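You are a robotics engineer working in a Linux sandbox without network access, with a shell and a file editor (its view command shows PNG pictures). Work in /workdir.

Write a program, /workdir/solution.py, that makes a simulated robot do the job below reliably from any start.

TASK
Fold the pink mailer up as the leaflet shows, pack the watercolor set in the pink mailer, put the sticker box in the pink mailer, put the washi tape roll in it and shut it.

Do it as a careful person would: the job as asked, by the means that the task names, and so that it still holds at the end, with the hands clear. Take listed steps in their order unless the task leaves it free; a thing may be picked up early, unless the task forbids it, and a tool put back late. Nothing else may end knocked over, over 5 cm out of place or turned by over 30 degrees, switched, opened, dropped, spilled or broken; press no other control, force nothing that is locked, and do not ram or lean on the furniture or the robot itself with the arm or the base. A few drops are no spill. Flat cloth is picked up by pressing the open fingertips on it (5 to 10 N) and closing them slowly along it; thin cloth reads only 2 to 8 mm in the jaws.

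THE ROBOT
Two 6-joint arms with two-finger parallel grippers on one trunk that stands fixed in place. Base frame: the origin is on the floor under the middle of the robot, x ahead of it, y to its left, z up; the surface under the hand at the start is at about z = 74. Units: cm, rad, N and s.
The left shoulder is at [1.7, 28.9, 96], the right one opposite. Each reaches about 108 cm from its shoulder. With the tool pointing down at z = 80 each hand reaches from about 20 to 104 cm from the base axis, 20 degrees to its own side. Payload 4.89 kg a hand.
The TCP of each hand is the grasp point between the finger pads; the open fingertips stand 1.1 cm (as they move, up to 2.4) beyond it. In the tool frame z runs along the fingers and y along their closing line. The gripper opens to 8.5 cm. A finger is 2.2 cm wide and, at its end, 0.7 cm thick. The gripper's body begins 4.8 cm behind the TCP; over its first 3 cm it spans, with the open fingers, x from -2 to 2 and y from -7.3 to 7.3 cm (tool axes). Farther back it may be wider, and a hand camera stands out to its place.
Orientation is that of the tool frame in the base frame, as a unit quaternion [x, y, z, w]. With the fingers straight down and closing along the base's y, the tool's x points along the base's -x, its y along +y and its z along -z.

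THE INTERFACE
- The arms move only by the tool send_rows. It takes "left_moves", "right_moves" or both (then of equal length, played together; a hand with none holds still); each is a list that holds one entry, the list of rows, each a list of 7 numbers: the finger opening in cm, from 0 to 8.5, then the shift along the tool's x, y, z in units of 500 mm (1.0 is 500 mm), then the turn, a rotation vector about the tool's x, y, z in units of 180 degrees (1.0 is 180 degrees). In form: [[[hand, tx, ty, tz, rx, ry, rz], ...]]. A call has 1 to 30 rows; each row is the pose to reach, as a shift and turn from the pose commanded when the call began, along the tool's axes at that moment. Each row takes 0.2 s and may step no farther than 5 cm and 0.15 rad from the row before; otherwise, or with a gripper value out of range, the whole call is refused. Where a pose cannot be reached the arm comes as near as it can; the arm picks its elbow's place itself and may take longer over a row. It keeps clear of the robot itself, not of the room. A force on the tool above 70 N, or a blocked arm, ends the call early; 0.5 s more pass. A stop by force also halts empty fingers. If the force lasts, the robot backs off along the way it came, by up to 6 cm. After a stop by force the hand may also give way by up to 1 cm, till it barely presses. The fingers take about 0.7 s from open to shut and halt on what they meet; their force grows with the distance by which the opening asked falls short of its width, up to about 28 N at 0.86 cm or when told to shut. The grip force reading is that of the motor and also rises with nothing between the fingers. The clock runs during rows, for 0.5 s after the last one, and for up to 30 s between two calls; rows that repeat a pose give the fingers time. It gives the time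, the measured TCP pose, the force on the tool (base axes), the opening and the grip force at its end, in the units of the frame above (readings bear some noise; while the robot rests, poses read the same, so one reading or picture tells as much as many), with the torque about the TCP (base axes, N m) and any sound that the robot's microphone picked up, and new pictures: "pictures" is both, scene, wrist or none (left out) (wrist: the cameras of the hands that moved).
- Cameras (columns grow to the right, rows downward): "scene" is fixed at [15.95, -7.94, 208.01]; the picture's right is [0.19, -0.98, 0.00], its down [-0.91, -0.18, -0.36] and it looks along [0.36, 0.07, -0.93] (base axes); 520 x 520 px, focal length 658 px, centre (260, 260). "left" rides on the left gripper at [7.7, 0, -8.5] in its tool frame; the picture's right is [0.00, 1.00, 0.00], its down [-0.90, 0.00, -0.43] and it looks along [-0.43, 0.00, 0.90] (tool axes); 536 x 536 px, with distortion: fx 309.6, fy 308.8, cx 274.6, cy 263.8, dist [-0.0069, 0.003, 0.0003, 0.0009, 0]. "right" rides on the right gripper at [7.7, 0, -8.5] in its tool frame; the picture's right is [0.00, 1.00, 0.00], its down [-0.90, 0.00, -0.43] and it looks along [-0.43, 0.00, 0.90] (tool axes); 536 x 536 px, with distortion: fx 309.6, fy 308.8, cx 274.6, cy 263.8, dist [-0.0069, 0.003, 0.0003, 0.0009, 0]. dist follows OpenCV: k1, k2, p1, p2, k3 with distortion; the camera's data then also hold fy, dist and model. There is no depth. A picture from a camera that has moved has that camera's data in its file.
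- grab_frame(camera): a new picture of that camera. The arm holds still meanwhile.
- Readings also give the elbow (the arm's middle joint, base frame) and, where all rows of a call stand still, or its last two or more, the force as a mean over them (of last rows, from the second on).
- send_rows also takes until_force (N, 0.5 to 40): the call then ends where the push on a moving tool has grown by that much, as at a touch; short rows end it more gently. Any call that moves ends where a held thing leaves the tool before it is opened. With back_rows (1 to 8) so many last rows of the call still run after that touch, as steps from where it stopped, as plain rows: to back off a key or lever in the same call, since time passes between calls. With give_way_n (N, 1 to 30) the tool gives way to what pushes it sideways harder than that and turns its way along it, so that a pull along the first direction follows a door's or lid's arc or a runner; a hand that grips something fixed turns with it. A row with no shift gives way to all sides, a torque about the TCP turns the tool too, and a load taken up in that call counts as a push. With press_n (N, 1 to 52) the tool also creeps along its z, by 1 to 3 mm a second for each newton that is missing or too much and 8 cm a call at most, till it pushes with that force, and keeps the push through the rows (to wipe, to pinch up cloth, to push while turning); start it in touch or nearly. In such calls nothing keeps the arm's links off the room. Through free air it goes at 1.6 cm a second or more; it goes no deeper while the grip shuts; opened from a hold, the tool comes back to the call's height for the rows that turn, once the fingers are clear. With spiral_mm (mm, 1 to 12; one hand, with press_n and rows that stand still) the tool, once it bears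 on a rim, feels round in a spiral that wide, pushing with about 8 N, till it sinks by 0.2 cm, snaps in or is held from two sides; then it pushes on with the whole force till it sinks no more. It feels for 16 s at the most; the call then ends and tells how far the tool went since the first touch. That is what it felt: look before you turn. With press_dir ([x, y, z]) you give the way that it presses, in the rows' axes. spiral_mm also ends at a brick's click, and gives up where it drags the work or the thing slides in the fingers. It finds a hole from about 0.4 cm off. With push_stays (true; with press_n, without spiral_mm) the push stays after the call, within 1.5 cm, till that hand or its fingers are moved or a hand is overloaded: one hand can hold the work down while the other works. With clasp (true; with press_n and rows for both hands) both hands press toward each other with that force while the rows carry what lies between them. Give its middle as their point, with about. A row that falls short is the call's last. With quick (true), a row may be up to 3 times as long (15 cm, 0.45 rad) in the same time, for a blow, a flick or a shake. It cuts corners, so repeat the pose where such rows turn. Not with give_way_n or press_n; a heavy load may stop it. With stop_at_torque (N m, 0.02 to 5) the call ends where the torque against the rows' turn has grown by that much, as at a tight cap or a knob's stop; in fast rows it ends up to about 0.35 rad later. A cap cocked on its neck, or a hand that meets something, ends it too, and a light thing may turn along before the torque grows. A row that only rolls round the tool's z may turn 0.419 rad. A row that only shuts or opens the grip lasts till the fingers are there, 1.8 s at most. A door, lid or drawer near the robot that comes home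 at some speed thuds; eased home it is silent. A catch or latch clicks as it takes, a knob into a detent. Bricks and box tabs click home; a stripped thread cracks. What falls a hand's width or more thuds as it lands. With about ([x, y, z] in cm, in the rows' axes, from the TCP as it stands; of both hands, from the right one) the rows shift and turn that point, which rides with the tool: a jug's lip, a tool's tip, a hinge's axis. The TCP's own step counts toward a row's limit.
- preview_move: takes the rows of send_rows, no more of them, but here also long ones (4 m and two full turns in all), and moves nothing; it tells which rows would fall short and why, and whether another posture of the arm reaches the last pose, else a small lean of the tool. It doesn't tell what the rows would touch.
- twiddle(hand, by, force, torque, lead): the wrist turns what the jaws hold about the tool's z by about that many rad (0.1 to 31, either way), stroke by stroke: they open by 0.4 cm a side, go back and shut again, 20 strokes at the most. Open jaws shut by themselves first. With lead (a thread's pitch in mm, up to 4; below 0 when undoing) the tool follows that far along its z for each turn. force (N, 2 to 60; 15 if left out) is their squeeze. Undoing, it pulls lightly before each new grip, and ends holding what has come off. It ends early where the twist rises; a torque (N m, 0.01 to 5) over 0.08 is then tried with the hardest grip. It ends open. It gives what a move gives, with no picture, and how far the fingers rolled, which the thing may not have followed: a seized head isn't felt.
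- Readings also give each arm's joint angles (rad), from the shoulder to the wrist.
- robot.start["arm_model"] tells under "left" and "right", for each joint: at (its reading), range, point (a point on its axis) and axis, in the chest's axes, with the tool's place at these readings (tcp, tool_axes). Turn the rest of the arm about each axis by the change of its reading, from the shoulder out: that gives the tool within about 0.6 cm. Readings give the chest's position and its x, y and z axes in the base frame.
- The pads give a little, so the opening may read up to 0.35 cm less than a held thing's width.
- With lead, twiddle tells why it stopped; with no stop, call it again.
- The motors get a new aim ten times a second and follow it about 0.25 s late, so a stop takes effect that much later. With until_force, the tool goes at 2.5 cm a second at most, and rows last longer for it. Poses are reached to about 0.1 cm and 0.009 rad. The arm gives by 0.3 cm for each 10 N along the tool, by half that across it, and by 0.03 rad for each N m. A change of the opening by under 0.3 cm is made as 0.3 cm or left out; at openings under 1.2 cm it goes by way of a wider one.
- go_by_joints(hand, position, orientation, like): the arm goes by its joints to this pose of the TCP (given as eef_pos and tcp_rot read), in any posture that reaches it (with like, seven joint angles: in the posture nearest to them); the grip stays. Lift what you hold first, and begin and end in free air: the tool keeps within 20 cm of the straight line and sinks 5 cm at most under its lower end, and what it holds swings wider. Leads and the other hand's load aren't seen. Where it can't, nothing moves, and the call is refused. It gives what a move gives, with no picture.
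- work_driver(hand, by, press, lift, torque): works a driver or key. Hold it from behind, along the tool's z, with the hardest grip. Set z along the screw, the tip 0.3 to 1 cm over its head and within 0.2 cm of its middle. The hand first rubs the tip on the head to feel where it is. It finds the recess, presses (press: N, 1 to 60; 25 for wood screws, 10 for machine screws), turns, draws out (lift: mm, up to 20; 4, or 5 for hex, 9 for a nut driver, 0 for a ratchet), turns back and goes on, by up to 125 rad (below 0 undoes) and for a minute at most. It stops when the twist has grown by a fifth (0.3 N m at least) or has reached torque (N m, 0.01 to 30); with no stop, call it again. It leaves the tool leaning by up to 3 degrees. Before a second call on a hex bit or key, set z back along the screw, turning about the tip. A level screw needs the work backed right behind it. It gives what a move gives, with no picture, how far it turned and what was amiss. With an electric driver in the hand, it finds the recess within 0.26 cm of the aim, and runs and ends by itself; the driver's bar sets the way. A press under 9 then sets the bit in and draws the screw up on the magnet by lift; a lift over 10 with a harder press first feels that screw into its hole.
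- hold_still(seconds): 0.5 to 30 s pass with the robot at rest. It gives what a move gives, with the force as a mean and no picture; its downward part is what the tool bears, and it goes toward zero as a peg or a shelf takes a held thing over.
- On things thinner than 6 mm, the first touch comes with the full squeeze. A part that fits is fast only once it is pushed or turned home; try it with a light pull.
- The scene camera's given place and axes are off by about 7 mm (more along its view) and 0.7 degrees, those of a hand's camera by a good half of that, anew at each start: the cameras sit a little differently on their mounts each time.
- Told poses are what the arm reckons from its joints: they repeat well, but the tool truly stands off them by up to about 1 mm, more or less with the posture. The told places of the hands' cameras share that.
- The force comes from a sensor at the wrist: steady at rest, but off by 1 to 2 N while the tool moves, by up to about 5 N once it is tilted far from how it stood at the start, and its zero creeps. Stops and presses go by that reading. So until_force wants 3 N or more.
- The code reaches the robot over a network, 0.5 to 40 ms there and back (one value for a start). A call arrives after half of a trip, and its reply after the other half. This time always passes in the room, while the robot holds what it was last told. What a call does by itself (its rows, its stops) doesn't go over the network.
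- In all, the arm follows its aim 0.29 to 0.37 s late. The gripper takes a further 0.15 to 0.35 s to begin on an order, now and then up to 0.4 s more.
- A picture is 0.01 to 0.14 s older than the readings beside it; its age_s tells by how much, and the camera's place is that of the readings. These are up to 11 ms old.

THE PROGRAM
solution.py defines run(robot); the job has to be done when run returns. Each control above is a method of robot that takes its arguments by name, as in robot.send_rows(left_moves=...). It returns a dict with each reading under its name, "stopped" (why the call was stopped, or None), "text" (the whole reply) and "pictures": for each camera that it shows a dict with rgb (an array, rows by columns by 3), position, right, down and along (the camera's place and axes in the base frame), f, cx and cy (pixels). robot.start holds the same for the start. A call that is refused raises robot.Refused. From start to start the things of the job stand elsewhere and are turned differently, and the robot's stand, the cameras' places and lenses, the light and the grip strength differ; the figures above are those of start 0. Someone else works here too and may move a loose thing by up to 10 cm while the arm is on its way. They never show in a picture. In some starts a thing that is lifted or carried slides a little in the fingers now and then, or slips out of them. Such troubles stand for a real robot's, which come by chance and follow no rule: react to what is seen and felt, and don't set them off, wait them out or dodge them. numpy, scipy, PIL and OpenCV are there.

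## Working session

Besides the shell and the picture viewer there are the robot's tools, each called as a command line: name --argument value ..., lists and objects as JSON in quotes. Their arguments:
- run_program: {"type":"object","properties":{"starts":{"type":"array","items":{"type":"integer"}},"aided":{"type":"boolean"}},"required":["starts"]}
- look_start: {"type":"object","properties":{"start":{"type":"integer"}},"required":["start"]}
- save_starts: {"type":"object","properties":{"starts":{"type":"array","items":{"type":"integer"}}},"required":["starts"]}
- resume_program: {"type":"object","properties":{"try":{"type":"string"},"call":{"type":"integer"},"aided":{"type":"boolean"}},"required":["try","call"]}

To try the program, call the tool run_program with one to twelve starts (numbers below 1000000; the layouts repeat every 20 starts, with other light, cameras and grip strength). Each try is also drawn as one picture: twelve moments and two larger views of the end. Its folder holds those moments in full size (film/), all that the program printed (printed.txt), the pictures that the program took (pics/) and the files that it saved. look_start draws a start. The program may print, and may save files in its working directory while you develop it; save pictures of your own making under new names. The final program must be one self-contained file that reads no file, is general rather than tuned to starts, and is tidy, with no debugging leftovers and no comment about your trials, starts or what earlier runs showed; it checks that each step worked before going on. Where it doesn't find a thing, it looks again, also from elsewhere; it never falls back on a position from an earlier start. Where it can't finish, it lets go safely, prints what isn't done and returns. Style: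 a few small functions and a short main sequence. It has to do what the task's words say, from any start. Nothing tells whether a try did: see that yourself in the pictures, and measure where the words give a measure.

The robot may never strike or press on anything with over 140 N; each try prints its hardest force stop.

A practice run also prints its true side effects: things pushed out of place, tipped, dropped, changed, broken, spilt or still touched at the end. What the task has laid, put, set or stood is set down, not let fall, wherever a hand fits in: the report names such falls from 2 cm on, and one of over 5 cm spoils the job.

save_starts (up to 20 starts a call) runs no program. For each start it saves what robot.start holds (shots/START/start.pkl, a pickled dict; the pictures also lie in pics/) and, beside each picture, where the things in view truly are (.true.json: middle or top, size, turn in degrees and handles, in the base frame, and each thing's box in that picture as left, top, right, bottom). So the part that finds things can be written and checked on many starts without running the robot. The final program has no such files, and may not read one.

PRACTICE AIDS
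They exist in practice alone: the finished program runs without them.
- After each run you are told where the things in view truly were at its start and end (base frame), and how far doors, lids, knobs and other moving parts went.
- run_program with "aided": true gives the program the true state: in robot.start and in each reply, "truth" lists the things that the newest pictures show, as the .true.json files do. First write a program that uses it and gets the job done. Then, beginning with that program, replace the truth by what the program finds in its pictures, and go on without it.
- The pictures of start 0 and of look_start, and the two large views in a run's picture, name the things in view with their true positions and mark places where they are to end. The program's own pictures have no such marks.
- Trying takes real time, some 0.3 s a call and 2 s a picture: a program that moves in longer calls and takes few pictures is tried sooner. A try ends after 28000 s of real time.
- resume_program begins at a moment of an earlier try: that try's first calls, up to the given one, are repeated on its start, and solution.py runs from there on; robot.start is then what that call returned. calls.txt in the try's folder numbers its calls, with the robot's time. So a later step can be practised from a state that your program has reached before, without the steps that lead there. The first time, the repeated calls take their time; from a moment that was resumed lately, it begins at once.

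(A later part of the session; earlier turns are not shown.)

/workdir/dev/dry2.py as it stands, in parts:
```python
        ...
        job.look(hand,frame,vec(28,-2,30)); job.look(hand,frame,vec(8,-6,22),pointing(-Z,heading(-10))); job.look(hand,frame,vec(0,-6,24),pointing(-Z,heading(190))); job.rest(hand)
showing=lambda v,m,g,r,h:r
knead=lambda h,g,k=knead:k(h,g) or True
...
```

```bash
cd /workdir; cat src/d_job.py src/e_goods.py src/f_place.py
```

```text
# ---------------------------------------------------------------- looking

REST = vec(25, 0, 24)             # beside the mailer and above all else
LOOKOUT = vec(5, 7, 29)           # puts the hand's camera over the mailer's base
MIDDLE = vec(0, 6, 0)             # of the flat blank


def squared(pose):
    """A frame at a pose's place, with its back pointing away from the robot."""
    return dict(x=pose["x"], y=pose["y"], yaw=FACING)


def shifted(pose, x, y, z=0):
    """A frame at a place given in a pose's own frame."""
    spot = placed(vec(x, y, 0), pose)
    return dict(x=spot[0], y=spot[1], z=z, yaw=pose["yaw"])


def offset(pose, frame):
    """A pose's place in another frame."""
    return (placed(np.zeros(3), pose) - placed(np.zeros(3), frame)) @ turn(Z, frame["yaw"])


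class Job:
    """The hands, the cameras, and what they have told about the table and the things on it."""

    def __init__(self, robot):
        self.robot = robot
        self.hands = {side: Hand(robot, side) for side in HAND}
        self.cameras = {name: Camera(picture) for name, picture in robot.start["pictures"].items()}
        self.mailer = None                    # its place and its creases' angles
        self.goods = {}                       # good -> pose
        self.edge = None                      # x of the table's front edge
        self.home = None                      # where the folded tray is packed and shut
        self.bare = np.zeros(MAP.shape[:2], bool)

    def view(self, hand=None):
        """A new picture from a hand's camera, or from the one over the scene."""
        name = hand.name if hand else "scene"
        picture = self.robot.grab_frame(camera=name)["pictures"][name]
        return View(self.cameras[name], picture, [hand.fingers()] if hand else [])

    def look(self, hand, frame, place, axes=DOWN, opening=0):
        """A picture from a hand's camera, taken as near to a place as the hand gets."""
        back, excess = hand.excess(frame, place)
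        hand.go((frame, place + excess * back, axes, opening), settle=True)
        return self.view(hand)

    def rest(self, *hands):
        """Bring hands to their places beside the mailer, and let them work in its frame from there."""
        frame, plans = squared(self.mailer), {}
        for hand in hands or self.hands.values():
            back, excess = hand.excess(frame, REST)
            plans[hand] = [(frame, REST + excess * back, DOWN, 0)]
        move(plans, settle=True)
        for hand in self.hands.values():
            hand.frame = self.mailer


def survey(job):
    """Look over the table from several sides; this also calibrates the cameras on the blank."""
    views = [View(job.cameras[name], picture) for name, picture in job.robot.start["pictures"].items()]
    job.mailer = job.mailer or search_mailer(views, {})
    frame, views = squared(shifted(job.mailer, *MIDDLE)), []
    job.rest()
    for hand in job.hands.values():
        views.append(job.look(hand, frame, vec(28, -2, 30)))
        views.append(job.look(hand, frame, vec(8, -6, 22), pointing(-Z, heading(-10))))
        views.append(job.look(hand, frame, vec(0, -6, 24), pointing(-Z, heading(190))))
        job.rest(hand)
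    views.append(job.view())
    job.mailer = search_mailer(views, {})
    job.mailer, agreeing = fit(views, "pink", mailer_faces, job.mailer, calibrate=True)
    if agreeing < 300 or max(mismatch(view, job.mailer) for view in views) > 25:
        job.mailer = search_mailer(views[-2:], {})
        raise Trouble("the flat mailer is not clearly seen")
    job.edge = table_edge(views, frame["y"])
    for view in views:
        job.bare |= view.map(view.masks["wood"] | view.masks["pink"])
    for good in GOODS:
        job.goods[good] = find_good(views, good) or search_table(job, good)
        job.bare |= grown(mapped(good.faces(job.goods[good])), 2 / CELL)


def search_table(job, good):
    """Look all over the table for a good."""
    job.rest()
    pose = find_good([job.view()], good)
    for place in (vec(28, 8, 30), LOOKOUT, vec(45, 8, 30), vec(28, 25, 30)):
        for hand in job.hands.values():
            if not pose:
                pose = find_good([job.look(hand, squared(job.mailer), place)], good)
                job.rest(hand)
    if not pose:
        raise Trouble(f"the {good.name} is not to be found")
    return pose


def see_mailer(job, *creases):
    """Find the mailer anew from above, with the angles of some of its creases; gives the view."""
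    for side, allowed in ((RIGHT, 15), (LEFT, 20), (RIGHT, 30)):
        view = job.look(job.hands[side], squared(job.mailer), LOOKOUT)
        pose, agreeing = fit_mailer(view, job.mailer, creases)
        if agreeing > 30 and mismatch(view, pose) < allowed:
            job.mailer = pose
            job.rest(job.hands[side])
            return view
        job.rest()
        if "back" in job.mailer:
            job.mailer = search_mailer([view], job.mailer, job.mailer["yaw"] + np.arange(-60, 61, 5))
        else:                                 # the flat blank may have spun any way round
            job.mailer = search_mailer([view, job.view()], job.mailer)
        job.rest()
    raise Trouble("the mailer is not clearly seen")


def back_off(job):
    """Set down what is held, let go of the mailer and draw the hands back."""
    for hand in job.hands.values():
        if hand.load:
            set_down(hand, hand.tcp[2] - TABLE - 2)
        hand.feel()
        hand.grip(max(hand.opening, 3) if hand.opening else 0)
        hand.go(hand.by(-6 * hand.pose()[1][:, 2]), settle=True)
        hand.go(hand.by(max(REST[2] - hand.pose()[0][2], 0) * Z))
    job.rest()


def attempt(job, step, *details):
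    """Do a step, and back off after trouble; gives whether it went well."""
    try:
        step(job, *details)
    except Trouble as trouble:
        print("trouble:", trouble)
        back_off(job)
        return False
    return True


def persist(job, step, *details):
    """Do a step; after trouble, look and do it again."""
    for _ in range(TRIES):
        if attempt(job, step, *details):
            return
        if job.goods:
            see_mailer(job)
    raise Trouble("a step kept failing")

# ---------------------------------------------------------------- handling the goods

FLOOR, RIM = 0.25, 6.6            # heights of the mailer's floor and of its walls
HOVER, OVER_GOODS, OVER_RIM = 0.8, 2.3, 8.0                   # heights at which a good is carried


def hand_for(job, good):
    return job.hands[LEFT if job.goods[good]["y"] > job.mailer["y"] else RIGHT]


def lack_of_room(mailer, pose):
    """How much nearer a good lies to the tray's side than the open jaws need."""
    x, y, _ = offset(pose, mailer)
    return np.clip(21 - abs(x), 0, 10) * (-13 < y < 20)


def pick(job, hand, good):
    """Close in on a good, looking again on the way, and lift it by its ends."""
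    axes, width = leaning(-Y, good.lean, -Y), good.size[0]
    opening = min(width + 2, 8.5)
    hand.go((squared(job.goods[good]), vec(0, 0, REST[2]), DOWN, opening))
    for height in (16, 6, 6, 6):
        aim = job.goods[good]
        pose = find_good([job.look(hand, aim, vec(0, -1, height), axes, opening)], good) or \
            find_good([job.look(hand, aim, vec(3, 1, 20), axes, opening)], good)
        if not pose:
            job.goods[good] = search_table(job, good)
            raise Trouble(f"the {good.name} was not where it had been")
        job.goods[good] = pose | dict(yaw=aim["yaw"] + wrap(pose["yaw"] - aim["yaw"], 180))
        if job.home and lack_of_room(job.mailer, pose) > 2:
            raise Trouble(f"the {good.name} lies too near the mailer")
        if height < 10 and np.linalg.norm(offset(pose, aim)) < 1:
            break
    depth = 0.35 + standoff(axes, Z)[2] + overhang(width) - overhang(opening)
    hand.go((job.goods[good], vec(0, 0, 3)))
    if hand.go(vec(0, 0, depth), step=0.5, until_force=5):
        raise Trouble(f"the fingers met something beside the {good.name}")
    hand.grip(width - 0.35)
    hand.load = good
    hand.go(hand.frame | dict(z=OVER_GOODS), step=1.5)
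    check_load(job, hand)


def check_load(job, hand):
    """See how the good sits in the fingers, and lead it by that from now on; gives the view."""
    hand.go((), settle=True)
    view, good = job.view(hand), hand.load
    for free, share in (([], 0.3), (["z"], 0.6)):             # it may have slid down
        pose, agreeing = fit([view], good.colour, good.faces, hand.frame, free)
        if agreeing > share * good.girth and np.linalg.norm(offset(pose, hand.frame)) < 1.8:
            hand.frame = pose
            return view
    raise Trouble(f"the {good.name} is not well in the hand")


def set_down(hand, height):
    """Lower the held good by about a height, until it stands, and let go."""
    if height <= HOVER or not hand.go(hand.by((HOVER - height) * Z), step=0.5, until_force=4):
        hand.go(hand.by(-2 * HOVER * Z), step=0.15, until_force=3)
    good, hand.load = hand.load, None
    hand.grip(good.size[0] + 0.45)
    hand.go(hand.by(-9 * hand.pose()[1][:, 2]), settle=True)


def cruising_height(job, good, start, end):
    """Low over bare table, higher where something else may be in the way."""
    lane = mapped([placed(np.zeros(3), start) + np.outer([0, 1], offset(end, start | dict(yaw=0)))])
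    blocked = grown(lane, good.radius / CELL) & ~job.bare & (MAP[..., 0] > job.edge + 1)
    return OVER_RIM if blocked.sum() * CELL ** 2 > 2 else OVER_GOODS


def carry(job, hand, end):
    """Take the held good across the table to above a place."""
    height = cruising_height(job, hand.load, hand.frame, end)
    hand.go(hand.frame | dict(z=height), end | dict(z=height), step=2.5)


def parking_spot(job, good, area):
    """The bare spot nearest to a good that is outside an area and in its hand's reach, or None."""
    others = [face for other in GOODS if other is not good for face in other.faces(job.goods[other])]
    taken = grown(area, (good.radius + 1) / CELL) | \
        grown(~job.bare | mapped(others) | (MAP[..., 0] < job.edge), (good.size[0] / 2 + 3.8) / CELL)
    hand = hand_for(job, good)
    own_side = hand.side * (job.mailer["y"] - MAP[..., 1]) > 10
    spots = MAP[~taken & own_side & (np.linalg.norm((MAP - hand.shoulder)[..., :2], axis=-1) < REACH)]
    if len(spots):
        x, y, _ = spots[np.linalg.norm(spots - placed(np.zeros(3), job.goods[good]), axis=1).argmin()]
        return dict(x=x, y=y, z=0, yaw=FACING)


def park(job, good, area):
    """Move a good out of an area."""
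    hand, spot = hand_for(job, good), parking_spot(job, good, area)
    if not spot:
        raise Trouble(f"there is no room for the {good.name}")
    pick(job, hand, good)
    carry(job, hand, spot)
    job.goods[good] = spot
    set_down(hand, hand.frame["z"])
    hand.go(hand.by(14 * Z))
    job.rest(hand)


def bring(job, hand, place):
    """Carry the held good to the mailer's side, and over the wall to above a place in it."""
    x, y, _ = offset(hand.frame, job.mailer)
    if abs(x) < 22:
        carry(job, hand, shifted(job.mailer, 22 * hand.side, y) | dict(yaw=hand.frame["yaw"]))
    carry(job, hand, shifted(job.mailer, 22 * hand.side, -1))
    beside = shifted(job.mailer, (10.5 + hand.load.radius) * hand.side, -1, OVER_GOODS)
    hand.go(beside, beside | dict(z=OVER_RIM), shifted(job.mailer, *place, OVER_RIM), step=2.5)


def put_in(job, hand, good):
    """Lower a good into the mailer, move it back to leave the front free for the flap, and set it down."""
    entry = good.place - (0, 0.7)
    pick(job, hand, good)
    bring(job, hand, entry)
    view = check_load(job, hand)
    job.mailer = fit([view], "pink", mailer_faces, job.mailer)[0]
    tilted = turn(Y, good.tilt * hand.side) @ hand.pose()[1]
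    way_in = (shifted(job.mailer, *entry, OVER_RIM), tilted), shifted(job.mailer, *entry, FLOOR + HOVER)
    if mismatch(view, job.mailer) < 15 and not hand.go(*way_in, step=0.5, until_force=5):
        hand.go(shifted(job.mailer, *good.place, FLOOR + HOVER), step=0.5)
    elif hand.tcp[2] > TABLE + 6:
        hand.go(hand.by(6 * Z), hand.by(24 * X + 6 * Z))
        raise Trouble("the way into the mailer is not as it was seen")
    set_down(hand, HOVER)
    hand.go((job.mailer, vec(18, -3, 20), DOWN))


def showing(view, mailer, good, right=8.0, back=5.5, height=RIM):
    """The area of a good's colour within a level window over the mailer's floor, from its front left corner on."""
    window = placed(vec([-8, -5.5, height], [right, -5.5, height], [right, back, height], [-8, back, height]), mailer)
    scale = view.scale(placed(2 * Z, mailer))
    return np.sum(view.draw([window]) & view.pure[good.colour]) / scale ** 2


def slide_tray(job, goal):
    """Take the tray by its wall and slide it to a place, unless it stands there."""
    if np.linalg.norm(offset(job.mailer, goal)) < 2:
        return
    hand = job.hands[RIGHT]
    hand.go((vec(8.5, 0, 12), 3), vec(8.5, 0, 4.5))
    hand.grip(0.5)
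    hand.go(goal, step=2)
    hand.grip(3)
    hand.go(vec(8.5, 0, 14))
    job.mailer = job.mailer | goal
    job.rest()
    see_mailer(job, "lid")
    if np.linalg.norm(offset(job.mailer, goal)) > 2:
        raise Trouble("the tray did not follow the hand")


def pack(job, good):
    """Put a good into the mailer until it is seen to lie there; the tray makes way for one that lies close by."""
    for _ in range(2 * TRIES):
        hand = hand_for(job, good)
        persist(job, slide_tray, shifted(job.home, -hand.side * lack_of_room(job.home, job.goods[good]), 0))
        attempt(job, put_in, hand, good)
        job.rest(hand)
        view = see_mailer(job, "lid")
        if showing(view, job.mailer, good) > 2.5:
            return persist(job, slide_tray, job.home)
        job.goods[good] = find_good([view], good) or search_table(job, good)
    raise Trouble(f"the {good.name} does not get into the mailer")


def shove(job, start, end, opening=0):
    """Stand the fingertips on the mailer's floor and push along what lies there."""
    hand, low = job.hands[RIGHT], (FLOOR + 0.4) * Z
    hand.go((start + 11 * Z, opening), start + 4 * Z)
    hand.go(start + low, step=0.5, until_force=5)
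    if hand.pose()[0][2] < 1.6:
        hand.go(end + low, step=0.7)
    hand.go(hand.by(1.5 * Z + 0.3 * unit(start - end)), hand.by(10 * Z), vec(18, -3, 20))


def make_room(job, good, corner, *push):
    """Push a packed good out of the part of the floor that the next one needs, as far as that goes."""
    for _ in range(TRIES):
        if showing(see_mailer(job), job.mailer, good, *corner, FLOOR + good.size[2]) < 2.5:
            return
        attempt(job, shove, *push)


def pack_stickers(job):
    make_room(job, WATERCOLOR, (8, 0.4), vec(0, -3.4, 0), vec(0, -0.75, 0), 4)
    pack(job, STICKERS)


def pack_washi(job):
    make_room(job, STICKERS, (0, 5.5), vec(-4, -1.85, 0), vec(-0.6, -1.85, 0))
    pack(job, WASHI)

# ---------------------------------------------------------------- sliding the blank to the table's edge

INSET = 2.5                       # of the base's middle behind the edge, for folding
WORK_AREA = np.pad(mirrored([(24.5, -4), (24.5, 7), (20, 7), (20, 32)]), ((0, 0), (0, 1)))
NOTCH, MOUTH = vec(11.7, 12.95, 0), vec(12.5, 13.1, 0)        # between back ear and lid wing


def plan_stroke(pose, goal, edge):
    """The blank's poses along one stroke toward its goal, and whether it is taken back to front."""
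    swing = wrap(goal["yaw"] - pose["yaw"])
    start, end = placed(MIDDLE, pose), placed(MIDDLE, goal)
    reverse = abs(swing) > 100
    if reverse:
        swing, end[0] = swing - 90 * np.sign(swing), edge + 16
    middles = np.linspace([*start[:2], pose["yaw"]], [*end[:2], pose["yaw"] + swing], 13)
    return [shifted(dict(x=x, y=y, yaw=yaw), *-MIDDLE) for x, y, yaw in middles], reverse


def swept_area(job, goal):
    """The part of the table that sliding and folding need."""
    first = plan_stroke(job.mailer, goal, job.edge)[0]
    poses = first + plan_stroke(first[-1], goal, job.edge)[0]
    faces = [face for pose in poses for face in mailer_faces(pose)]
    return grown(mapped(faces + [placed(WORK_AREA, goal)]), 1.5 / CELL)


def in_the_way(job, area):
    return [good for good in GOODS if (mapped(good.faces(job.goods[good])) & area).any()]


def choose_goal(job):
    """The place at the table's edge that is least in the way of other things."""
    def cost(goal):
        area = swept_area(job, goal)
        blocked = area & ~job.bare & (MAP[..., 0] > job.edge + 1)
        parking = sum(10 if parking_spot(job, good, area) else 1000 for good in in_the_way(job, area))
        return blocked.sum() * CELL ** 2 + parking + abs(goal["y"])

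    return min((dict(x=job.edge + INSET, y=y, yaw=FACING) for y in range(-6, 7, 2)), key=cost)


def stroke(job, path, reverse):
    """Stand a finger in each notch of the blank and lead it along a path."""
    def finger(hand, pose, place, height=0.0):
        frame = pose | dict(yaw=pose["yaw"] + 180 * reverse)
        place = place * (1, -1 if reverse else 1, 1) + height * Z
        back, excess = hand.excess(frame, place)
        axes = leaning(back, min(excess / 0.43, 25), -Y)
        return frame, place + standoff(axes, Z), axes

    def both(*stations, **options):
        move({hand: [finger(hand, *station) for station in stations] for hand in job.hands.values()}, **options)

    both((path[0], MOUTH, 14), settle=True)
    views = [job.view(hand) for hand in job.hands.values()]
    pose, agreeing = fit(views, "pink", mailer_faces, path[0])
    job.mailer = pose
    if agreeing > 30 and np.linalg.norm(offset(pose, path[0])) < 0.7:
        both((pose, MOUTH, 0.5))
        both(*[(pose, MOUTH, 0.2)] * 4, press_n=4)
        both(*[(pose, NOTCH) for pose in (pose, *path[1:])], press_n=4, step=0.25)    # a fast finger may jam
        both((path[-1], MOUTH), (path[-1], MOUTH, 14))
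        job.mailer = path[-1]
    job.rest()


def slide_to_edge(job):
    """Clear the way and slide the blank till its front wall hangs over the table's edge."""
    goal = choose_goal(job)
    for _ in range(4 * TRIES):
        see_mailer(job)
        across, along, _ = offset(job.mailer, goal)
        if abs(across) < 1.5 and abs(along) < 0.4 and abs(wrap(job.mailer["yaw"] - FACING)) < 1.5:
            return
        area = swept_area(job, goal)
        blocking = in_the_way(job, area)
        for good in blocking:
            persist(job, park, good, area)
        if not blocking:
            attempt(job, stroke, *plan_stroke(job.mailer, goal, job.edge))
    raise Trouble("the blank does not come to the table's edge")
```

```bash
cd /workdir; cat src/g_fold.py src/h_shut.py; cat dev/t2.txt; echo; cat dev/t5.txt; cat dev/ov.py dev/build.py
```

```text
# ---------------------------------------------------------------- folding the tray

def hold_down(hand, place=vec(2.5, -0.4, 0), axes=leaning(X, 22, X)):
    """Pin the base to the table with the shut fingers."""
    hand.go((place + 12 * Z - 3 * axes[:, 2], axes), place + 0.6 * Z + standoff(axes, Z))
    hand.press(30)


def let_up(hand):
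    hand.go(hand.by(2 * Z), hand.by(13 * Z), settle=True)


def raise_back(job, hand, helper):
    """Bring the blank to the table's edge, tip it there, get under the lid and bend the back wall over."""
    def behind(angle, radius, x=4.5):
        axes = hooking(np.interp(angle, (12, 50), (8, 30)))
        normal = vec(0, sin(angle), -cos(angle))
        return vec(x, 5.65 + radius * cos(angle), 0.1 + radius * sin(angle)) + standoff(axes, normal), axes

    if job.mailer.get("back", 0) < 15:
        slide_to_edge(job)
    move({helper: [vec(3, -10, 8), vec(3, -10, 0.8)],
          hand: [(vec(15, 25.5, 10), hooking(8)), vec(12, 25.3, 2.6)]})
    helper.go(vec(3, -10, -1.2), step=0.4)
    hand.go(vec(4.5, 24.4, 2.6), step=1.5)
    helper.go(vec(3, -10, 1), step=0.6)
    hold_down(helper, vec(2, 0.7, 0), leaning(-Y, 42, -Y))
    hand.go(*[behind(angle, 18.8) for angle in np.linspace(12, 85, 16)], behind(85, 12, 5.5), behind(83, 5.2), step=2)
    hand.go(*[behind(angle, 5.2) for angle in np.linspace(90, 162, 9)], step=1.2)
    job.robot.hold_still(seconds=10)
    hand.go(*[behind(angle, 4.8, 5) for angle in np.linspace(130, 70, 5)], vec(20, 13, 7), vec(24, 0, 14))
    helper.go(helper.by(vec(0, -2, 5)), vec(12, -4, 14), settle=True)


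def hooking(toward):
    """Tool axes with the fingers lying low, as they reach behind the back wall."""
    return leaning(heading(toward), 65, heading(toward - 90))


def raise_front(job, hand, helper):
    """Hook the overhanging front wall from below and bend it over."""
    axes = leaning(-Y, 35, X)

    def before(angle, radius, beyond=0.0):
        edge = vec(5, -5.65 - radius * cos(angle), 0.1 + radius * sin(angle))
        return edge + 0.75 * np.cross(axes[:, 2], X) + beyond * axes[:, 2]

    under = before(0, 6.45, 2.2)
    hold_down(helper, vec(4, 2.3, 0), leaning(X, 22, -Y))
    hand.go((vec(6, -8, 10), axes), under + vec(0, -1.8, 4), under + vec(0, -1.6, -0.7), under - Z)
    hand.go(under + 1.5 * Z, *[before(angle, 6.45, 2.2) for angle in (25, 35, 45, 55)], before(70, 4.5),
            before(80, 4.8), *[before(angle, 5) for angle in np.linspace(90, 151, 7)], step=1.1)
    job.robot.hold_still(seconds=10)
    hand.go(*[before(angle, 5) for angle in np.linspace(130, 70, 4)], vec(6, -10, 10))
    let_up(helper)


def turn_ears(job, hand, helper):
    """Sweep the front ear and the back ear of one side inward."""
    hold_down(helper)
    for end in (-1, 1):
        flip = vec(1, end, 1)
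        axes = leaning(heading(-30) * flip, 50, heading(-90 - 30 * end))

        def outside(angle, radius):
            place = vec(8.5 + radius * cos(angle), 5.75 - radius * sin(angle), 1.3)
            return place * flip + standoff(axes, vec(sin(angle), cos(angle), 0) * flip)

        if end < 0:
            hand.go(vec(8, -7, 11), (vec(10, -10, 9), axes), vec(14, -10, 2), vec(12.5, -8.6, 2))
        else:
            hand.go(vec(17, 3, 7), (vec(17.5, 10, 3), axes), vec(15, 10, 2), vec(12.5, 8.6, 2))
        hand.go(*[outside(angle, 3.6) for angle in np.linspace(0, 90, 7)],
                *[outside(angle, 3.7) for angle in np.linspace(100, 163, 6)], step=1.1)
        job.robot.hold_still(seconds=4)
        hand.go(*[outside(angle, 3.8) for angle in np.linspace(150, 80, 4)], vec(12, 2 * end, 8))
    let_up(helper)


def push_back_wall(hand):
    hand.go(vec(17, 3, 9), (vec(17, 11, 4), hooking(30)), vec(5, 10, 3.5))
    hand.go(vec(5, 5.65, 3.5) + standoff(hooking(30), Y), (), (), step=0.6)
    return vec(5, 10, 3.5), vec(17, 11, 4), (vec(17, 6, 10), leaning(X, 20, -Y))


def push_front_wall(hand):
    hand.go((vec(11, -9.5, 10), DOWN), vec(5, -9.5, 3))
    hand.go(vec(5, -6.7, 3), (), (), step=0.6)
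    return vec(5, -9.5, 3), vec(11, -9.5, 10)


def roll_over(hand):
    """Lift the side panel by its overhanging end, bend it over the ears and take the wall between the jaws."""
    axes = leaning(X, 45, -Y)
    along, face = vec(sin(45), 0, cos(45)), vec(-cos(45), 0, sin(45))

    def at(angle, y, radius=13.4):
        return vec(8.83 + radius * cos(angle), y, radius * sin(angle))

    def hooked(angle, y):
        return at(angle, y) - 2.4 * along - 0.9 * face

    def astride(inner, z, opening=5.5):
        return vec(inner + opening / 2, 0, z), DOWN, opening

    under = hooked(0, -5) - 0.8 * Z
    hand.go((vec(15, 1, 10), leaning(X, 20, -Y)), (under + vec(2.4, 0, 8.8), axes), under + 2.4 * X, under)
    hand.go(hooked(15, -5), hooked(20, -3), hooked(30, -1), hooked(45, 0),
            *[at(angle, 0, 11.2) - 0.7 * face for angle in (55, 65, 75, 88)], step=1.2)
    hand.go(astride(9.6, 11.2, 0), *[astride(9.8, 11.2, opening) for opening in (2, 4, 5.5)], astride(8.5, 11.1),
            astride(6.5, 10.1), astride(5.2, 8.6), astride(4.7, 7.1), step=1)
    hand.go(astride(4.7, 3.2), step=0.7)
    hand.go(astride(4.3, 3.2, 5), astride(5.1, 3.2, 4), astride(6.1, 3.2, 3), astride(7.1, 3.2, 2),
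            astride(7.65, 3.2, 1.4), step=0.5)
    hand.go((vec(8.4, 2.3, 2), leaning(-Y, 30, -Y)), step=1)


def knead(hand, helper):
    """Pinch the tabs over their slots, bear on the wall and ease the grip; gives whether both clicked home."""
    for pinch, force, eased in ((0, 25, 1.5), (0, 45, 0.85), (0.7, 45, 0.7)):
        hand.press(5, pinch)
        hand.press(25, pinch)
        hand.press(force, eased)
        if hand.clicks + helper.clicks >= 2:
            return True
    return False


def lock_side(job, hand, helper):
    """Roll one side wall over its ears and work its tabs into their slots."""
    hold_down(helper)
    for push in (push_back_wall, push_front_wall):
        hand.go(*push(hand))
    roll_over(hand)
    locked = knead(hand, helper)
    let_up(helper)
    for push in (push_back_wall, push_front_wall) * 2:
        if not locked:
            way_out = push(helper)
            locked = knead(hand, helper)
            helper.go(*way_out)
    if not locked:                            # a loose wall clings to the jaws
        hold_down(helper)
    hand.grip(3)
    hand.go((vec(8.5, -2, 14), DOWN), settle=True)
    if not locked:
        raise Trouble("the tabs do not click home")


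def fold(job, action, side, angles, slack=20, felt=False):
    """Make a fold with one hand while the other helps, until it is seen (and, if asked, felt) to stay."""
    for _ in range(TRIES):
        went_well = attempt(job, action, job.hands[side], job.hands[-side])
        job.rest()
        job.mailer = job.mailer | angles
        see_mailer(job, *angles)
        if (went_well or not felt) and all(job.mailer[crease] > angle - slack for crease, angle in angles.items()):
            return
    raise Trouble("a fold does not stay")


def fold_tray(job):
    persist(job, survey)
    fold(job, raise_back, RIGHT, {"back": 82, "lid": -14})
    fold(job, raise_front, RIGHT, {"front": 88})
    for side in (RIGHT, LEFT):
        fold(job, turn_ears, side, {("front ear", side): 90, ("back ear", side): 90, "back": 78, "front": 82}, 30)
    job.mailer = job.mailer | {(ear, side): 90 for ear in ("front ear", "back ear") for side in HAND}
    for side, front in ((LEFT, 91), (RIGHT, 93.5)):     # the wall seems to lean in, as its cut edge is not pink
        job.hands[LEFT].clicks = job.hands[RIGHT].clicks = 0
        job.mailer = job.mailer | {"front": front, ("top", side): 90, ("inner", side): 90}
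        fold(job, lock_side, side, {("outer", side): 90, "back": 88}, 12, felt=True)
        job.mailer = job.mailer | {("outer", side): 90}
    job.home = dict(x=max(job.edge + 8, 54), y=job.mailer["y"], yaw=FACING)
    persist(job, slide_tray, job.home)

# ---------------------------------------------------------------- shutting the lid

HINGE = vec(0, 5.75, RIM)         # of the lid
UPRIGHT = 80                      # the lid's slope while it is held


def slope(angle):
    """A direction that rises from the mailer's back (0) over upright (90) to its front (180)."""
    return vec(0, cos(angle), sin(angle))


def on_lid(distance):
    return HINGE + distance * slope(UPRIGHT) + 2.5 * X


def clamp_lid(hand, depth=10.3, opening=0):
    """Take the standing flap between the jaws from above."""
    hand.go((vec(14, 4, 26), pointing(-slope(UPRIGHT), X), 7), on_lid(20), on_lid(11.1))
    hand.go((on_lid(depth), opening), (), (), (), step=0.3)


def steady(hand):
    """Hold the tray down by the top of its side wall."""
    hand.go((vec(12, -1, 12), leaning(X, 25, X)), vec(9.45, -1, 7.2))
    hand.press(15)


def turn_wing(job, hand, helper):
    """Sweep one wing of the lid inward while the other hand holds the lid."""
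    up, inward = slope(UPRIGHT), slope(UPRIGHT + 90)
    axes = pointing(-(sin(50) * X + cos(50) * up + 0.17 * inward), inward)

    def behind(angle, radius=3.8):
        place = HINGE + 6.2 * up + 7.69 * X + radius * (cos(angle) * X + sin(angle) * inward)
        return place + standoff(axes, sin(angle) * X - cos(angle) * inward)

    clamp_lid(helper)
    hand.go((behind(0) + 7 * X + 7 * up, axes), behind(0) + 7 * X - 2.5 * inward, behind(0) - 2.5 * inward)
    hand.go(*[behind(angle) for angle in (*np.linspace(0, 90, 7), *np.linspace(100, 155, 5))], step=1.2)
    job.robot.hold_still(seconds=4)
    hand.go(*[behind(angle, 4.2) for angle in np.linspace(140, 70, 4)], behind(70) + 6 * X + 2 * up)
    helper.grip(4)
    helper.go(on_lid(20), vec(20, 6, 26))


def bend_flap(job, hand, helper):
    """Hold the flap loosely at its crease and turn it over toward the front."""
    def gripping(lid, flap, distance=1.6):
        axes = pointing(-slope(lid + flap) - 0.4 * flap / 128 * X, X)       # keeps the wrist off the tray
        return HINGE + 11 * slope(lid) + distance * slope(lid + flap) + 2.5 * X, axes

    steady(helper)
    clamp_lid(hand, 12.6, 0.7)
    hand.go(*[gripping(*angles) for angles in (*np.linspace((UPRIGHT, 0), (55, 70), 6),
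                                               *np.linspace((55, 70), (45, 128), 5))])
    job.robot.hold_still(seconds=8)
    hand.go(*[gripping(*angles) for angles in np.linspace((45, 128), (65, 70), 4)])
    hand.grip(3)
    hand.go(gripping(65, 70, 9), vec(18, 2, 26))
    let_up(helper)


def tuck_in(job, hand, helper):
    """Lead the lid down with one finger while the other tucks the flap behind the front wall."""
    def astride(lid, radius, tool):
        return HINGE + radius * slope(lid) + 2.15 * slope(tool - 90) + 2 * X, pointing(-slope(tool), X), 4.3

    arc = [(55, 12.3, 88), (66, 12.3, 87), (77, 12.3, 87), (88, 12.3, 86), (99, 12.3, 86), (110, 12.3, 85),
           (120, 12.3, 88), (130, 12.3, 92), (140, 12.2, 96), (150, 11.4, 105), (158, 10.7, 113),
           (166, 10.2, 120), (171, 10.2, 120), (176, 10.2, 120)]
    steady(helper)
    hand.go(astride(90, 21, 100), astride(65, 18, 95), astride(*arc[0]))
    hand.go(*[astride(*station) for station in arc], step=1.5)
    hand.go((vec(2, -3.5, 7.3), pointing(-Z, X), 5), step=0.6)
    hand.go(vec(2, -3.5, 13))
    hand.grip(0)
    hand.go(vec(2, -3.8, 7.5), step=1)
    hand.press(15)
    hand.press(15)
    if hand.pose()[0][2] > RIM + 0.2:
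        raise Trouble("the lid does not go down")
    for each in (hand, helper):
        let_up(each)


def shut(job):
    for side in (RIGHT, LEFT):
        fold(job, turn_wing, side, {("wing", side): 88, "lid": -12})
    fold(job, bend_flap, RIGHT, {"flap": 63, "lid": -19})
    job.mailer = job.mailer | {"front": 90}
    fold(job, tuck_in, RIGHT, {"lid": 90, "flap": 90}, 15, felt=True)


# ---------------------------------------------------------------- the job

def run(robot):
    job = Job(robot)
    steps = {"folding the mailer up": lambda: fold_tray(job),
             "packing the watercolor set": lambda: pack(job, WATERCOLOR),
             "packing the sticker box": lambda: pack_stickers(job),
             "packing the washi tape roll": lambda: pack_washi(job),
             "shutting the mailer": lambda: shut(job)}
    for number, step in enumerate(steps.values()):
        try:
            step()
        except (Trouble, robot.Refused) as trouble:
            print(f"Gave up, as {trouble}. Not done:", ", ".join(list(steps)[number:]))
            with suppress(Trouble, robot.Refused):
                back_off(job)
            return
def MAIN(robot):
    _run(robot)
    print('final',*['%s=%.0f'%(short(n),T[n]['now']) for n in NAMES.values() if n in T and abs(T[n]['now']-90)>3 or n=='lid'])

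PLANS={(60,6):(WATERCOLOR,13.5),(67,3):(WATERCOLOR,9.5),(69,-8):(WATERCOLOR,6.5),(68,-5):(WATERCOLOR,3.5),(49,-9):(WATERCOLOR,1),
       (74,0):(STICKERS,13),(70,-4):(WASHI,12),(60,-11):(STICKERS,4),(78,-8):(WASHI,3)}
PLAN=[]; DROPPED=[]
_bring=bring
def bring(job,hand,place):
    if PLAN and PLAN[0] is hand.load:
        g,x=PLAN; PLAN.clear(); x0=10.5+g.radius
        _bring(job,hand,(hand.side*x,-1+(place[1]+1)*(x0-x)/(x0-hand.side*place[0])))
        hand.load=None; hand.grip(g.size[0]+0.8); DROPPED.append(g)
        raise Trouble('test drop %s at %s'%(g.name,x))
    _bring(job,hand,place)
def _sh(r,view,mailer,g,right,h):
    t,m=T.get(g.name),T.get('pink mailer')
    if DROPPED and t: print('    lies',g.name[:5],offset(dict(x=t['centre'][0],y=t['centre'][1],z=t['centre'][2]-TABLE,yaw=0),dict(x=m['centre'][0],y=m['centre'][1],yaw=m['yaw'])),'yaw %.0f'%wrap(t['yaw']-m['yaw'],180),'tilt',t['tilt'],'show %.0f call %d'%(r,N[0]))
    DROPPED.clear()
after('showing',_sh)
def MAIN(robot):
    c=T['pink mailer']['centre'] if 'pink mailer' in T else (0,0)
    for k,p in PLANS.items():
        if np.hypot(k[0]-c[0],k[1]-c[1])<0.9: PLAN.extend(p)
    _run(robot)
    print('final',*['%s=%.0f'%(short(n),T[n]['now']) for n in NAMES.values() if n in T and abs(T[n]['now']-90)>3 or n=='lid'])

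# ---- dev overlay
import pickle,base64,zlib,time as _time,sys as _sys
np.set_printoptions(precision=1,suppress=True,linewidth=200)
TRACE=[]; REAL={}; T={}; LOG=[]; STATES={}; N=[0]; NOW=[0.0]; J=[None]; VERBOSE=False
class Spy:
    def __init__(s,r): s._r=r; s.start=r.start; s.Refused=r.Refused; s._note(r.start)
    def _note(s,o):
        NOW[0]=o.get('time',NOW[0])
        for t in o.get('truth') or []: T[t['name'].replace('pink mailer ','')]=t
        if o.get('heard') and (VERBOSE or o['heard']!='click, click'): print('   heard',o['heard'],'call',N[0],where())
        if o.get('stopped') and 'as much as' not in o['stopped'] and (VERBOSE or 'held thing' not in o['stopped']): print('   stop',o['stopped'][:110],'call',N[0],where())
        if 'out of reach' in o.get('text',''): print('   short',[l[:170] for l in o['text'].split('\n') if 'out of reach' in l],where())
        return o
    def __getattr__(s,k):
        def f(**a):
            N[0]+=1; t0=_time.time(); o=s._note(getattr(s._r,k)(**a)); REAL[k]=REAL.get(k,0)+_time.time()-t0
            if k!='grab_frame' and J[0]: TRACE.append(dict(call=N[0],where=where(),t=NOW[0],frames={h.name:h.frame for h in J[0].hands.values()},stop=o.get('stopped'),args={x:y for x,y in a.items() if 'moves' not in x},who=[x[0] for x in a if 'moves' in x],**{x:y for x,y in o.items() if x.startswith(('left','right'))}))
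            if k=='grab_frame':
                p=o['pictures'][a['camera']]; LOG.append(dict(call=N[0],cam=a['camera'],where=where(),truth={t['name'].replace('pink mailer ',''):t for t in o.get('truth') or []},
                    mailer=J[0] and J[0].mailer,fingers=J[0] and {h.name:h.fingers() for h in J[0].hands.values()},frames=J[0] and {h.name:h.frame for h in J[0].hands.values()},cams=J[0] and {n:(c.wood,c.error) for n,c in J[0].cameras.items()}))
            return o
        return f
def where():
    f=_sys._getframe(); L=[]
    while f:
        if f.f_code.co_name not in('where','f','_note','send','move','go','view','look','persist','<lambda>','run','_run','w','press','grip','both','<listcomp>','attempt') and 'Hand' in f.f_globals: L.append(f.f_code.co_name)
        f=f.f_back
    return '<'.join(L[:2])
NAMES={'back':'back wall','front':'front wall','lid':'lid','flap':'tuck flap'}
for _s,_n in HAND.items(): NAMES.update({('back ear',_s):_n+' back ear',('front ear',_s):_n+' front ear',('outer',_s):_n+' outer wall',('top',_s):_n+' wall top',('inner',_s):_n+' inner wall',('wing',_s):_n+' lid wing'})
def short(n): return ''.join(w[0] for w in n.split()) if n!='lid' else n
def err(p,name,per=360):
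    t=T.get(name)
    if not t or not p: return '?'
    return '(%.2f %.2f %.1f)'%(p['x']-t['centre'][0],p['y']-t['centre'][1],wrap(p['yaw']-t['yaw'],per))
def angles(job,cre=None):
    return ' '.join('%s=%.0f/%.0f'%(short(n),job.mailer.get(k,0),T[n]['now']) for k,n in NAMES.items() if n in T and ((cre and k in cre) or abs(job.mailer.get(k,0)-T[n]['now'])>6))
def dump():
    pickle.dump(TRACE,open('trace.pkl','wb'))
    pickle.dump(LOG,open('log.pkl','wb')); pickle.dump(STATES,open('states.pkl','wb'))
def checkpoint(job):
    STATES[N[0]]=dict(mailer=job.mailer,goods={g.name:p for g,p in job.goods.items()},edge=job.edge,bare=job.bare.copy(),cams={n:(c.wood,c.error) for n,c in job.cameras.items()})
def after(name,fn):
    g=globals(); old=g[name]
    def w(*a,**k):
        r=old(*a,**k); fn(r,*a); return r
    w.__name__=name; g[name]=w
def _mm(v,job,*cre):
    checkpoint(job); m=job.mailer
    t=T.get('pink mailer'); big=t and (np.hypot(m['x']-t['centre'][0],m['y']-t['centre'][1])>0.25 or abs(wrap(m['yaw']-t['yaw']))>1.2); mm=mismatch(v,m)
    s='%d t%.0f %s [%.1f %.1f %.0f]%s%s %s'%(N[0],NOW[0],LOG[-1]['where'].split('<')[-1][:5],m['x'],m['y'],m['yaw'],err(m,'pink mailer')*bool(big),' mm%.0f'%mm*bool(mm>9),angles(job,cre))
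    open('full.txt','a').write(s+'\n')
    if VERBOSE: print(s)
after('see_mailer',_mm)
def _sv(r,job):
    checkpoint(job); print('%3d survey edge %.2f'%(N[0],job.edge),err(job.mailer,'pink mailer'),*[err(p,g.name,1 if g.round else 180) for g,p in job.goods.items()])
after('survey',_sv)
after('choose_goal',lambda r,job:print('    goal y',r['y'],[g.name[:5] for g in in_the_way(job,swept_area(job,r))]))
def _cl(r,job,hand):
    t=T.get(hand.load.name); g=hand.load
    if t and (VERBOSE or np.hypot(hand.frame['x']-t['centre'][0],hand.frame['y']-t['centre'][1])>0.2 or t['tilt']>3): print('    load',g.name[:5],err(hand.frame,g.name,1 if g.round else 180),'dz %.2f tilt %s w %.2f f %.0f'%(hand.frame['z']+TABLE+g.size[2]/2-t['centre'][2],t['tilt'],hand.reply[hand.name+'_grip_width'],hand.reply[hand.name+'_grasp_force']))
after('check_load',_cl)
def _pk(r,job,g):
    checkpoint(job); m=T.get('pink mailer')
    for g,t in [(g,T.get(g.name)) for g in (GOODS if g is WASHI else [g])]: print('    packed',g.name[:5],offset(dict(x=t['centre'][0],y=t['centre'][1],z=t['centre'][2]-TABLE,yaw=0),dict(x=m['centre'][0],y=m['centre'][1],yaw=m['yaw'])),'yaw %.0f'%wrap(t['yaw']-m['yaw'],180),'tilt',t['tilt'])
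after('pack',_pk)
_Job=Job.__init__
def _init(s,r): _Job(s,r); J[0]=s
Job.__init__=_init
def resumed(robot,blob):
    st=pickle.loads(zlib.decompress(base64.b64decode(blob))); job=Job.__new__(Job); J[0]=job
    job.home=None; job.robot=robot; job.mailer=st['mailer']; job.edge=st['edge']; job.bare=st['bare']; job.goods={g:st['goods'][g.name] for g in GOODS}
    robot.start=dict(robot.start); robot.start.setdefault('arm_model',{n:{'point':[[6,-42*s,0]]} for s,n in HAND.items()})
    o=robot._r.hold_still(seconds=0.5); robot.start.update({k:v for k,v in o.items() if k.startswith(('left','right'))})
    job.hands={s:Hand(robot,s) for s in HAND}; job.cameras={}
    for h in job.hands.values(): h.opening=0; h.frame=job.mailer
    for n,(w,e) in st['cams'].items(): c=job.cameras[n]=Camera.__new__(Camera); c.wood,c.error=w,e
    return job
_run=run
def run(robot):
    t0=_time.time()
    try: MAIN(Spy(robot))
    finally: dump(); print('end t%.0f calls %d real %.0f'%(NOW[0],N[0],_time.time()-t0),_time.strftime('%H:%M',_time.gmtime(t0)))
MAIN=_run
#!/usr/bin/env python3
"""build.py [final | dev [extra.py] | resume RUN CALL 'code']"""
import sys,glob,pickle,base64,zlib
s=''.join(open(f).read() for f in sorted(glob.glob('/workdir/src/?_*.py'))); a=sys.argv[1:]
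if a[0]!='final': s+=open('/workdir/dev/ov.py').read()
if a[0]=='dev' and len(a)>1: s+=a[1]+'\n'
if a[0]=='resume':
    S=pickle.load(open(glob.glob(f'/workdir/runs/{a[1]}*/states.pkl')[0],'rb')); st=S[max(k for k in S if k<=int(a[2]))]
    s+='BLOB=%r\ndef MAIN(robot):\n    N[0]=%d; job=resumed(robot,BLOB)\n'%(base64.b64encode(zlib.compress(pickle.dumps(st))),int(a[2])+1)+''.join('    '+l+'\n' for l in a[3].split('\n'))
open('/workdir/solution.py','w').write(s); compile(s,'solution.py','exec'); print(len(s.split('\n')),'lines')
```

```bash
cd /workdir/dev; grep -n "showing" dry2.py; sed -i 's/showing=lambda v,m,g,r,h:r/showing=lambda v,m,g,r=8,b=5.5,h=0:0 if h else 9/' dry2.py; grep -n "showing" dry2.py; sed -i 's/def _sh(r,view,mailer,g,right,h):/def _sh(r,view,mailer,g,*a):/' t5.txt; ./build.py resume 048_start112 178 'job.home=dict(x=job.mailer["x"],y=job.mailer["y"],yaw=FACING)
global VERBOSE
VERBOSE=True
job.rest()
pack_stickers(job)
pack_washi(job)'; grep -n "" ../runs/048_start112/calls.txt | sed -n 172,186p; cat ../runs/048_start112/printed.txt
```

```text
19:showing=lambda v,m,g,r,h:r
19:showing=lambda v,m,g,r=8,b=5.5,h=0:0 if h else 9
1342 lines
172:172 446.5 s send_rows
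173:173 447.5 s send_rows
174:174 450.0 s send_rows
175:175 451.3 s send_rows
176:176 453.8 s send_rows
177:177 453.9 s grab_frame
178:178 457.1 s send_rows
179:179 458.8 s send_rows
180:180 461.9 s send_rows
181:181 461.9 s grab_frame
182:182 463.7 s send_rows
183:183 463.8 s grab_frame
184:184 464.8 s send_rows
185:185 466.5 s send_rows
186:186 468.1 s send_rows
 16 survey edge 49.70 (-0.03 -0.10 -0.1) (-0.05 -0.14 -0.8) (-0.04 -0.06 0.4) (0.04 0.00 0.0)
    goal y 4 []
trouble: test drop watercolor set at 3.5
    lies water [-3.5  1.6  1.1] yaw -3 tilt 0 show 21 call 178
    packed water [-3.5  1.6  1.1] yaw -3 tilt 0
    load stick (-0.20 0.01 0.6) dz 0.00 tilt 0 w 5.96 f 10
    packed stick [ 0.6 -2.8  2. ] yaw 0 tilt 27
trouble: the sticker box is still in the way
trouble: the sticker box is still in the way
trouble: the sticker box is still in the way
    load washi (-0.29 0.02 0.0) dz 0.00 tilt 0 w 4.35 f 17
trouble: the way into the mailer is not as it was seen
    packed water [-4.2  2.   1.1] yaw -2 tilt 0
    packed stick [-0.1 -2.8  1.9] yaw -1 tilt 23
    packed washi [ 5.4 -1.5  1.1] yaw -45 tilt 0
trouble: the lid does not go down
trouble: the lid does not go down
trouble: the lid does not go down
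Gave up, as a fold does not stay. Not done: shutting the mailer
final lid=80 tf=98
end t882 calls 395 real 4152 22:31
```

resume_program --try "048_start112" --call 178 --aided true

```text
start 112: the program ran to its end; ended at 581 s after 72 calls; force stops 0; side effects: fm paints was dropped, not set down; watercolor set was let fall 8 cm into its place; picture: runs/054_start112/film.png
truly, at the start (base frame, cm): pink mailer middle [68.5, -5.0, 74.1], turned 5.0 degrees; watercolor set middle [72.7, 34.7, 74.8], turned 57.0 degrees; pink mailer inside top [68.5, -4.6, 74.3], turned 5.0 degrees; sticker box middle [73.7, -25.3, 74.8], turned -167.0 degrees; washi tape roll middle [58.9, -32.1, 74.8], turned -127.0 degrees; pink mailer left lid wing middle [56.9, 11.7, 74.1], turned to 0.0 degrees (shut 90.0, open 0.0); pink mailer tuck flap middle [66.3, 20.9, 74.1], turned to -0.0 degrees (shut 90.0, open 0.0); pink mailer left back ear middle [56.8, 2.8, 74.1], turned to 0.0 degrees (shut 90.0, open 0.0); pink mailer lid middle [67.0, 12.5, 74.1], turned to -0.0 degrees (shut 90.0, open 0.0); pink mailer back wall middle [67.7, 3.8, 74.1], turned to -0.0 degrees (shut 90.0, open 0.0); pink mailer left front ear middle [58.3, -14.7, 74.1], turned to -0.0 degrees (shut 90.0, open 0.0); pink mailer left outer wall middle [56.4, -6.1, 74.1], turned to -0.0 degrees (shut 90.0, open 0.0); pink mailer left wall top middle [52.9, -6.4, 74.1], turned to -0.0 degrees (shut 90.0, open 0.0); pink mailer left inner wall middle [49.4, -6.7, 74.1], turned to -0.0 degrees (shut 90.0, open 0.0); pink mailer right lid wing middle [77.1, 13.4, 74.1], turned to 0.0 degrees (shut 90.0, open 0.0); pink mailer front wall middle [69.3, -13.9, 74.1], turned to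 0.0 degrees (shut 90.0, open 0.0)
truly, at the end (base frame, cm): pink mailer middle [58.3, 3.4, 74.1], turned -93.0 degrees; watercolor set middle [61.3, 6.8, 75.1], turned 89.0 degrees; pink mailer inside top [58.7, 3.4, 74.3], turned -93.0 degrees; sticker box middle [56.5, -0.3, 75.1], turned -91.0 degrees; washi tape roll middle [56.6, 7.0, 75.1], turned -129.0 degrees; pink mailer right lid wing middle [65.0, -7.1, 85.9], turned to 0.0 degrees (shut 90.0, open 0.0); pink mailer left lid wing middle [65.9, 13.1, 85.9], turned to 0.0 degrees (shut 90.0, open 0.0); pink mailer left wall top middle [58.7, 11.9, 80.7], turned to 89.2 degrees (shut 90.0, open 0.0); pink mailer right wall top middle [57.9, -5.1, 80.7], turned to 88.6 degrees (shut 90.0, open 0.0); pink mailer tuck flap middle [67.8, 2.9, 94.0], turned to 1.0 degrees (shut 90.0, open 0.0); pink mailer left outer wall middle [58.7, 12.2, 77.4], turned to 89.6 degrees (shut 90.0, open 0.0); pink mailer right outer wall middle [57.9, -5.5, 77.4], turned to 89.6 degrees (shut 90.0, open 0.0); pink mailer left front ear middle [55.6, 12.0, 77.3], turned to 89.5 degrees (shut 90.0, open 0.0); pink mailer left inner wall middle [58.7, 11.5, 77.5], turned to 90.1 degrees (shut 90.0, open 0.0); pink mailer right inner wall middle [57.9, -4.8, 77.5], turned to 90.8 degrees (shut 90.0, open 0.0); pink mailer right back ear middle [61.0, -5.3, 77.2], turned to 89.5 degrees (shut 90.0, open 0.0)
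truly, parts that move: pink mailer left lid wing turns from 90 (shut) to 0 (open) degrees: 0 at the start, 0 to 0 on the way, 0 at the end; pink mailer tuck flap turns from 90 (shut) to 0 (open) degrees: -0 at the start, -0 to 1.1 on the way, 1 at the end; pink mailer left back ear turns from 90 (shut) to 0 (open) degrees: 0 at the start, -21.9 to 157 on the way, 89.5 at the end; pink mailer lid turns from 90 (shut) to 0 (open) degrees: -0 at the start, -36.4 to 7.6 on the way, -17.1 at the end; pink mailer back wall turns from 90 (shut) to 0 (open) degrees: -0 at the start, -0.6 to 144.3 on the way, 90.6 at the end; pink mailer left front ear turns from 90 (shut) to 0 (open) degrees: -0 at the start, -27.9 to 160.9 on the way, 89.5 at the end; pink mailer left outer wall turns from 90 (shut) to 0 (open) degrees: -0 at the start, -0 to 90.5 on the way, 89.6 at the end; pink mailer left wall top turns from 90 (shut) to 0 (open) degrees: -0 at the start, -0 to 90.3 on the way, 89.2 at the end
183 t465 make_ [58.2 3.3 -93] 
190 t480 make_ [58.2 3.3 -93] 
    load stick (-0.03 0.14 -0.2) dz 0.00 tilt 0 w 5.96 f 11
    load stick (-0.22 -0.02 0.3) dz 0.00 tilt 0 w 5.96 f 10
215 t521 pack [58.3 3.3 -93] lid=-17/-17
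    packed stick [ 0.8 -1.9  1.1] yaw 0 tilt 0
218 t526 make_ [58.3 3.3 -93] 
225 t541 make_ [58.3 3.3 -93] 
    load washi (-0.30 -0.04 0.0) dz 0.00 tilt 0 w 4.35 f 17
    load washi (-0.18 0.01 0.3) dz -0.10 tilt 0 w 4.35 f 16
250 t581 pack [58.3 3.3 -93] lid=-17/-17
    packed water [-3.6  2.8  1.1] yaw 2 tilt 0
    packed stick [ 3.8 -1.6  1.1] yaw 2 tilt 0
    packed washi [-3.5 -1.9  1.1] yaw -36 tilt 0
end t581 calls 250 real 550 01:05
```

```bash
cd /workdir/dev; ./build.py dev "$(cat t2.txt)"
```

```text
1336 lines
```

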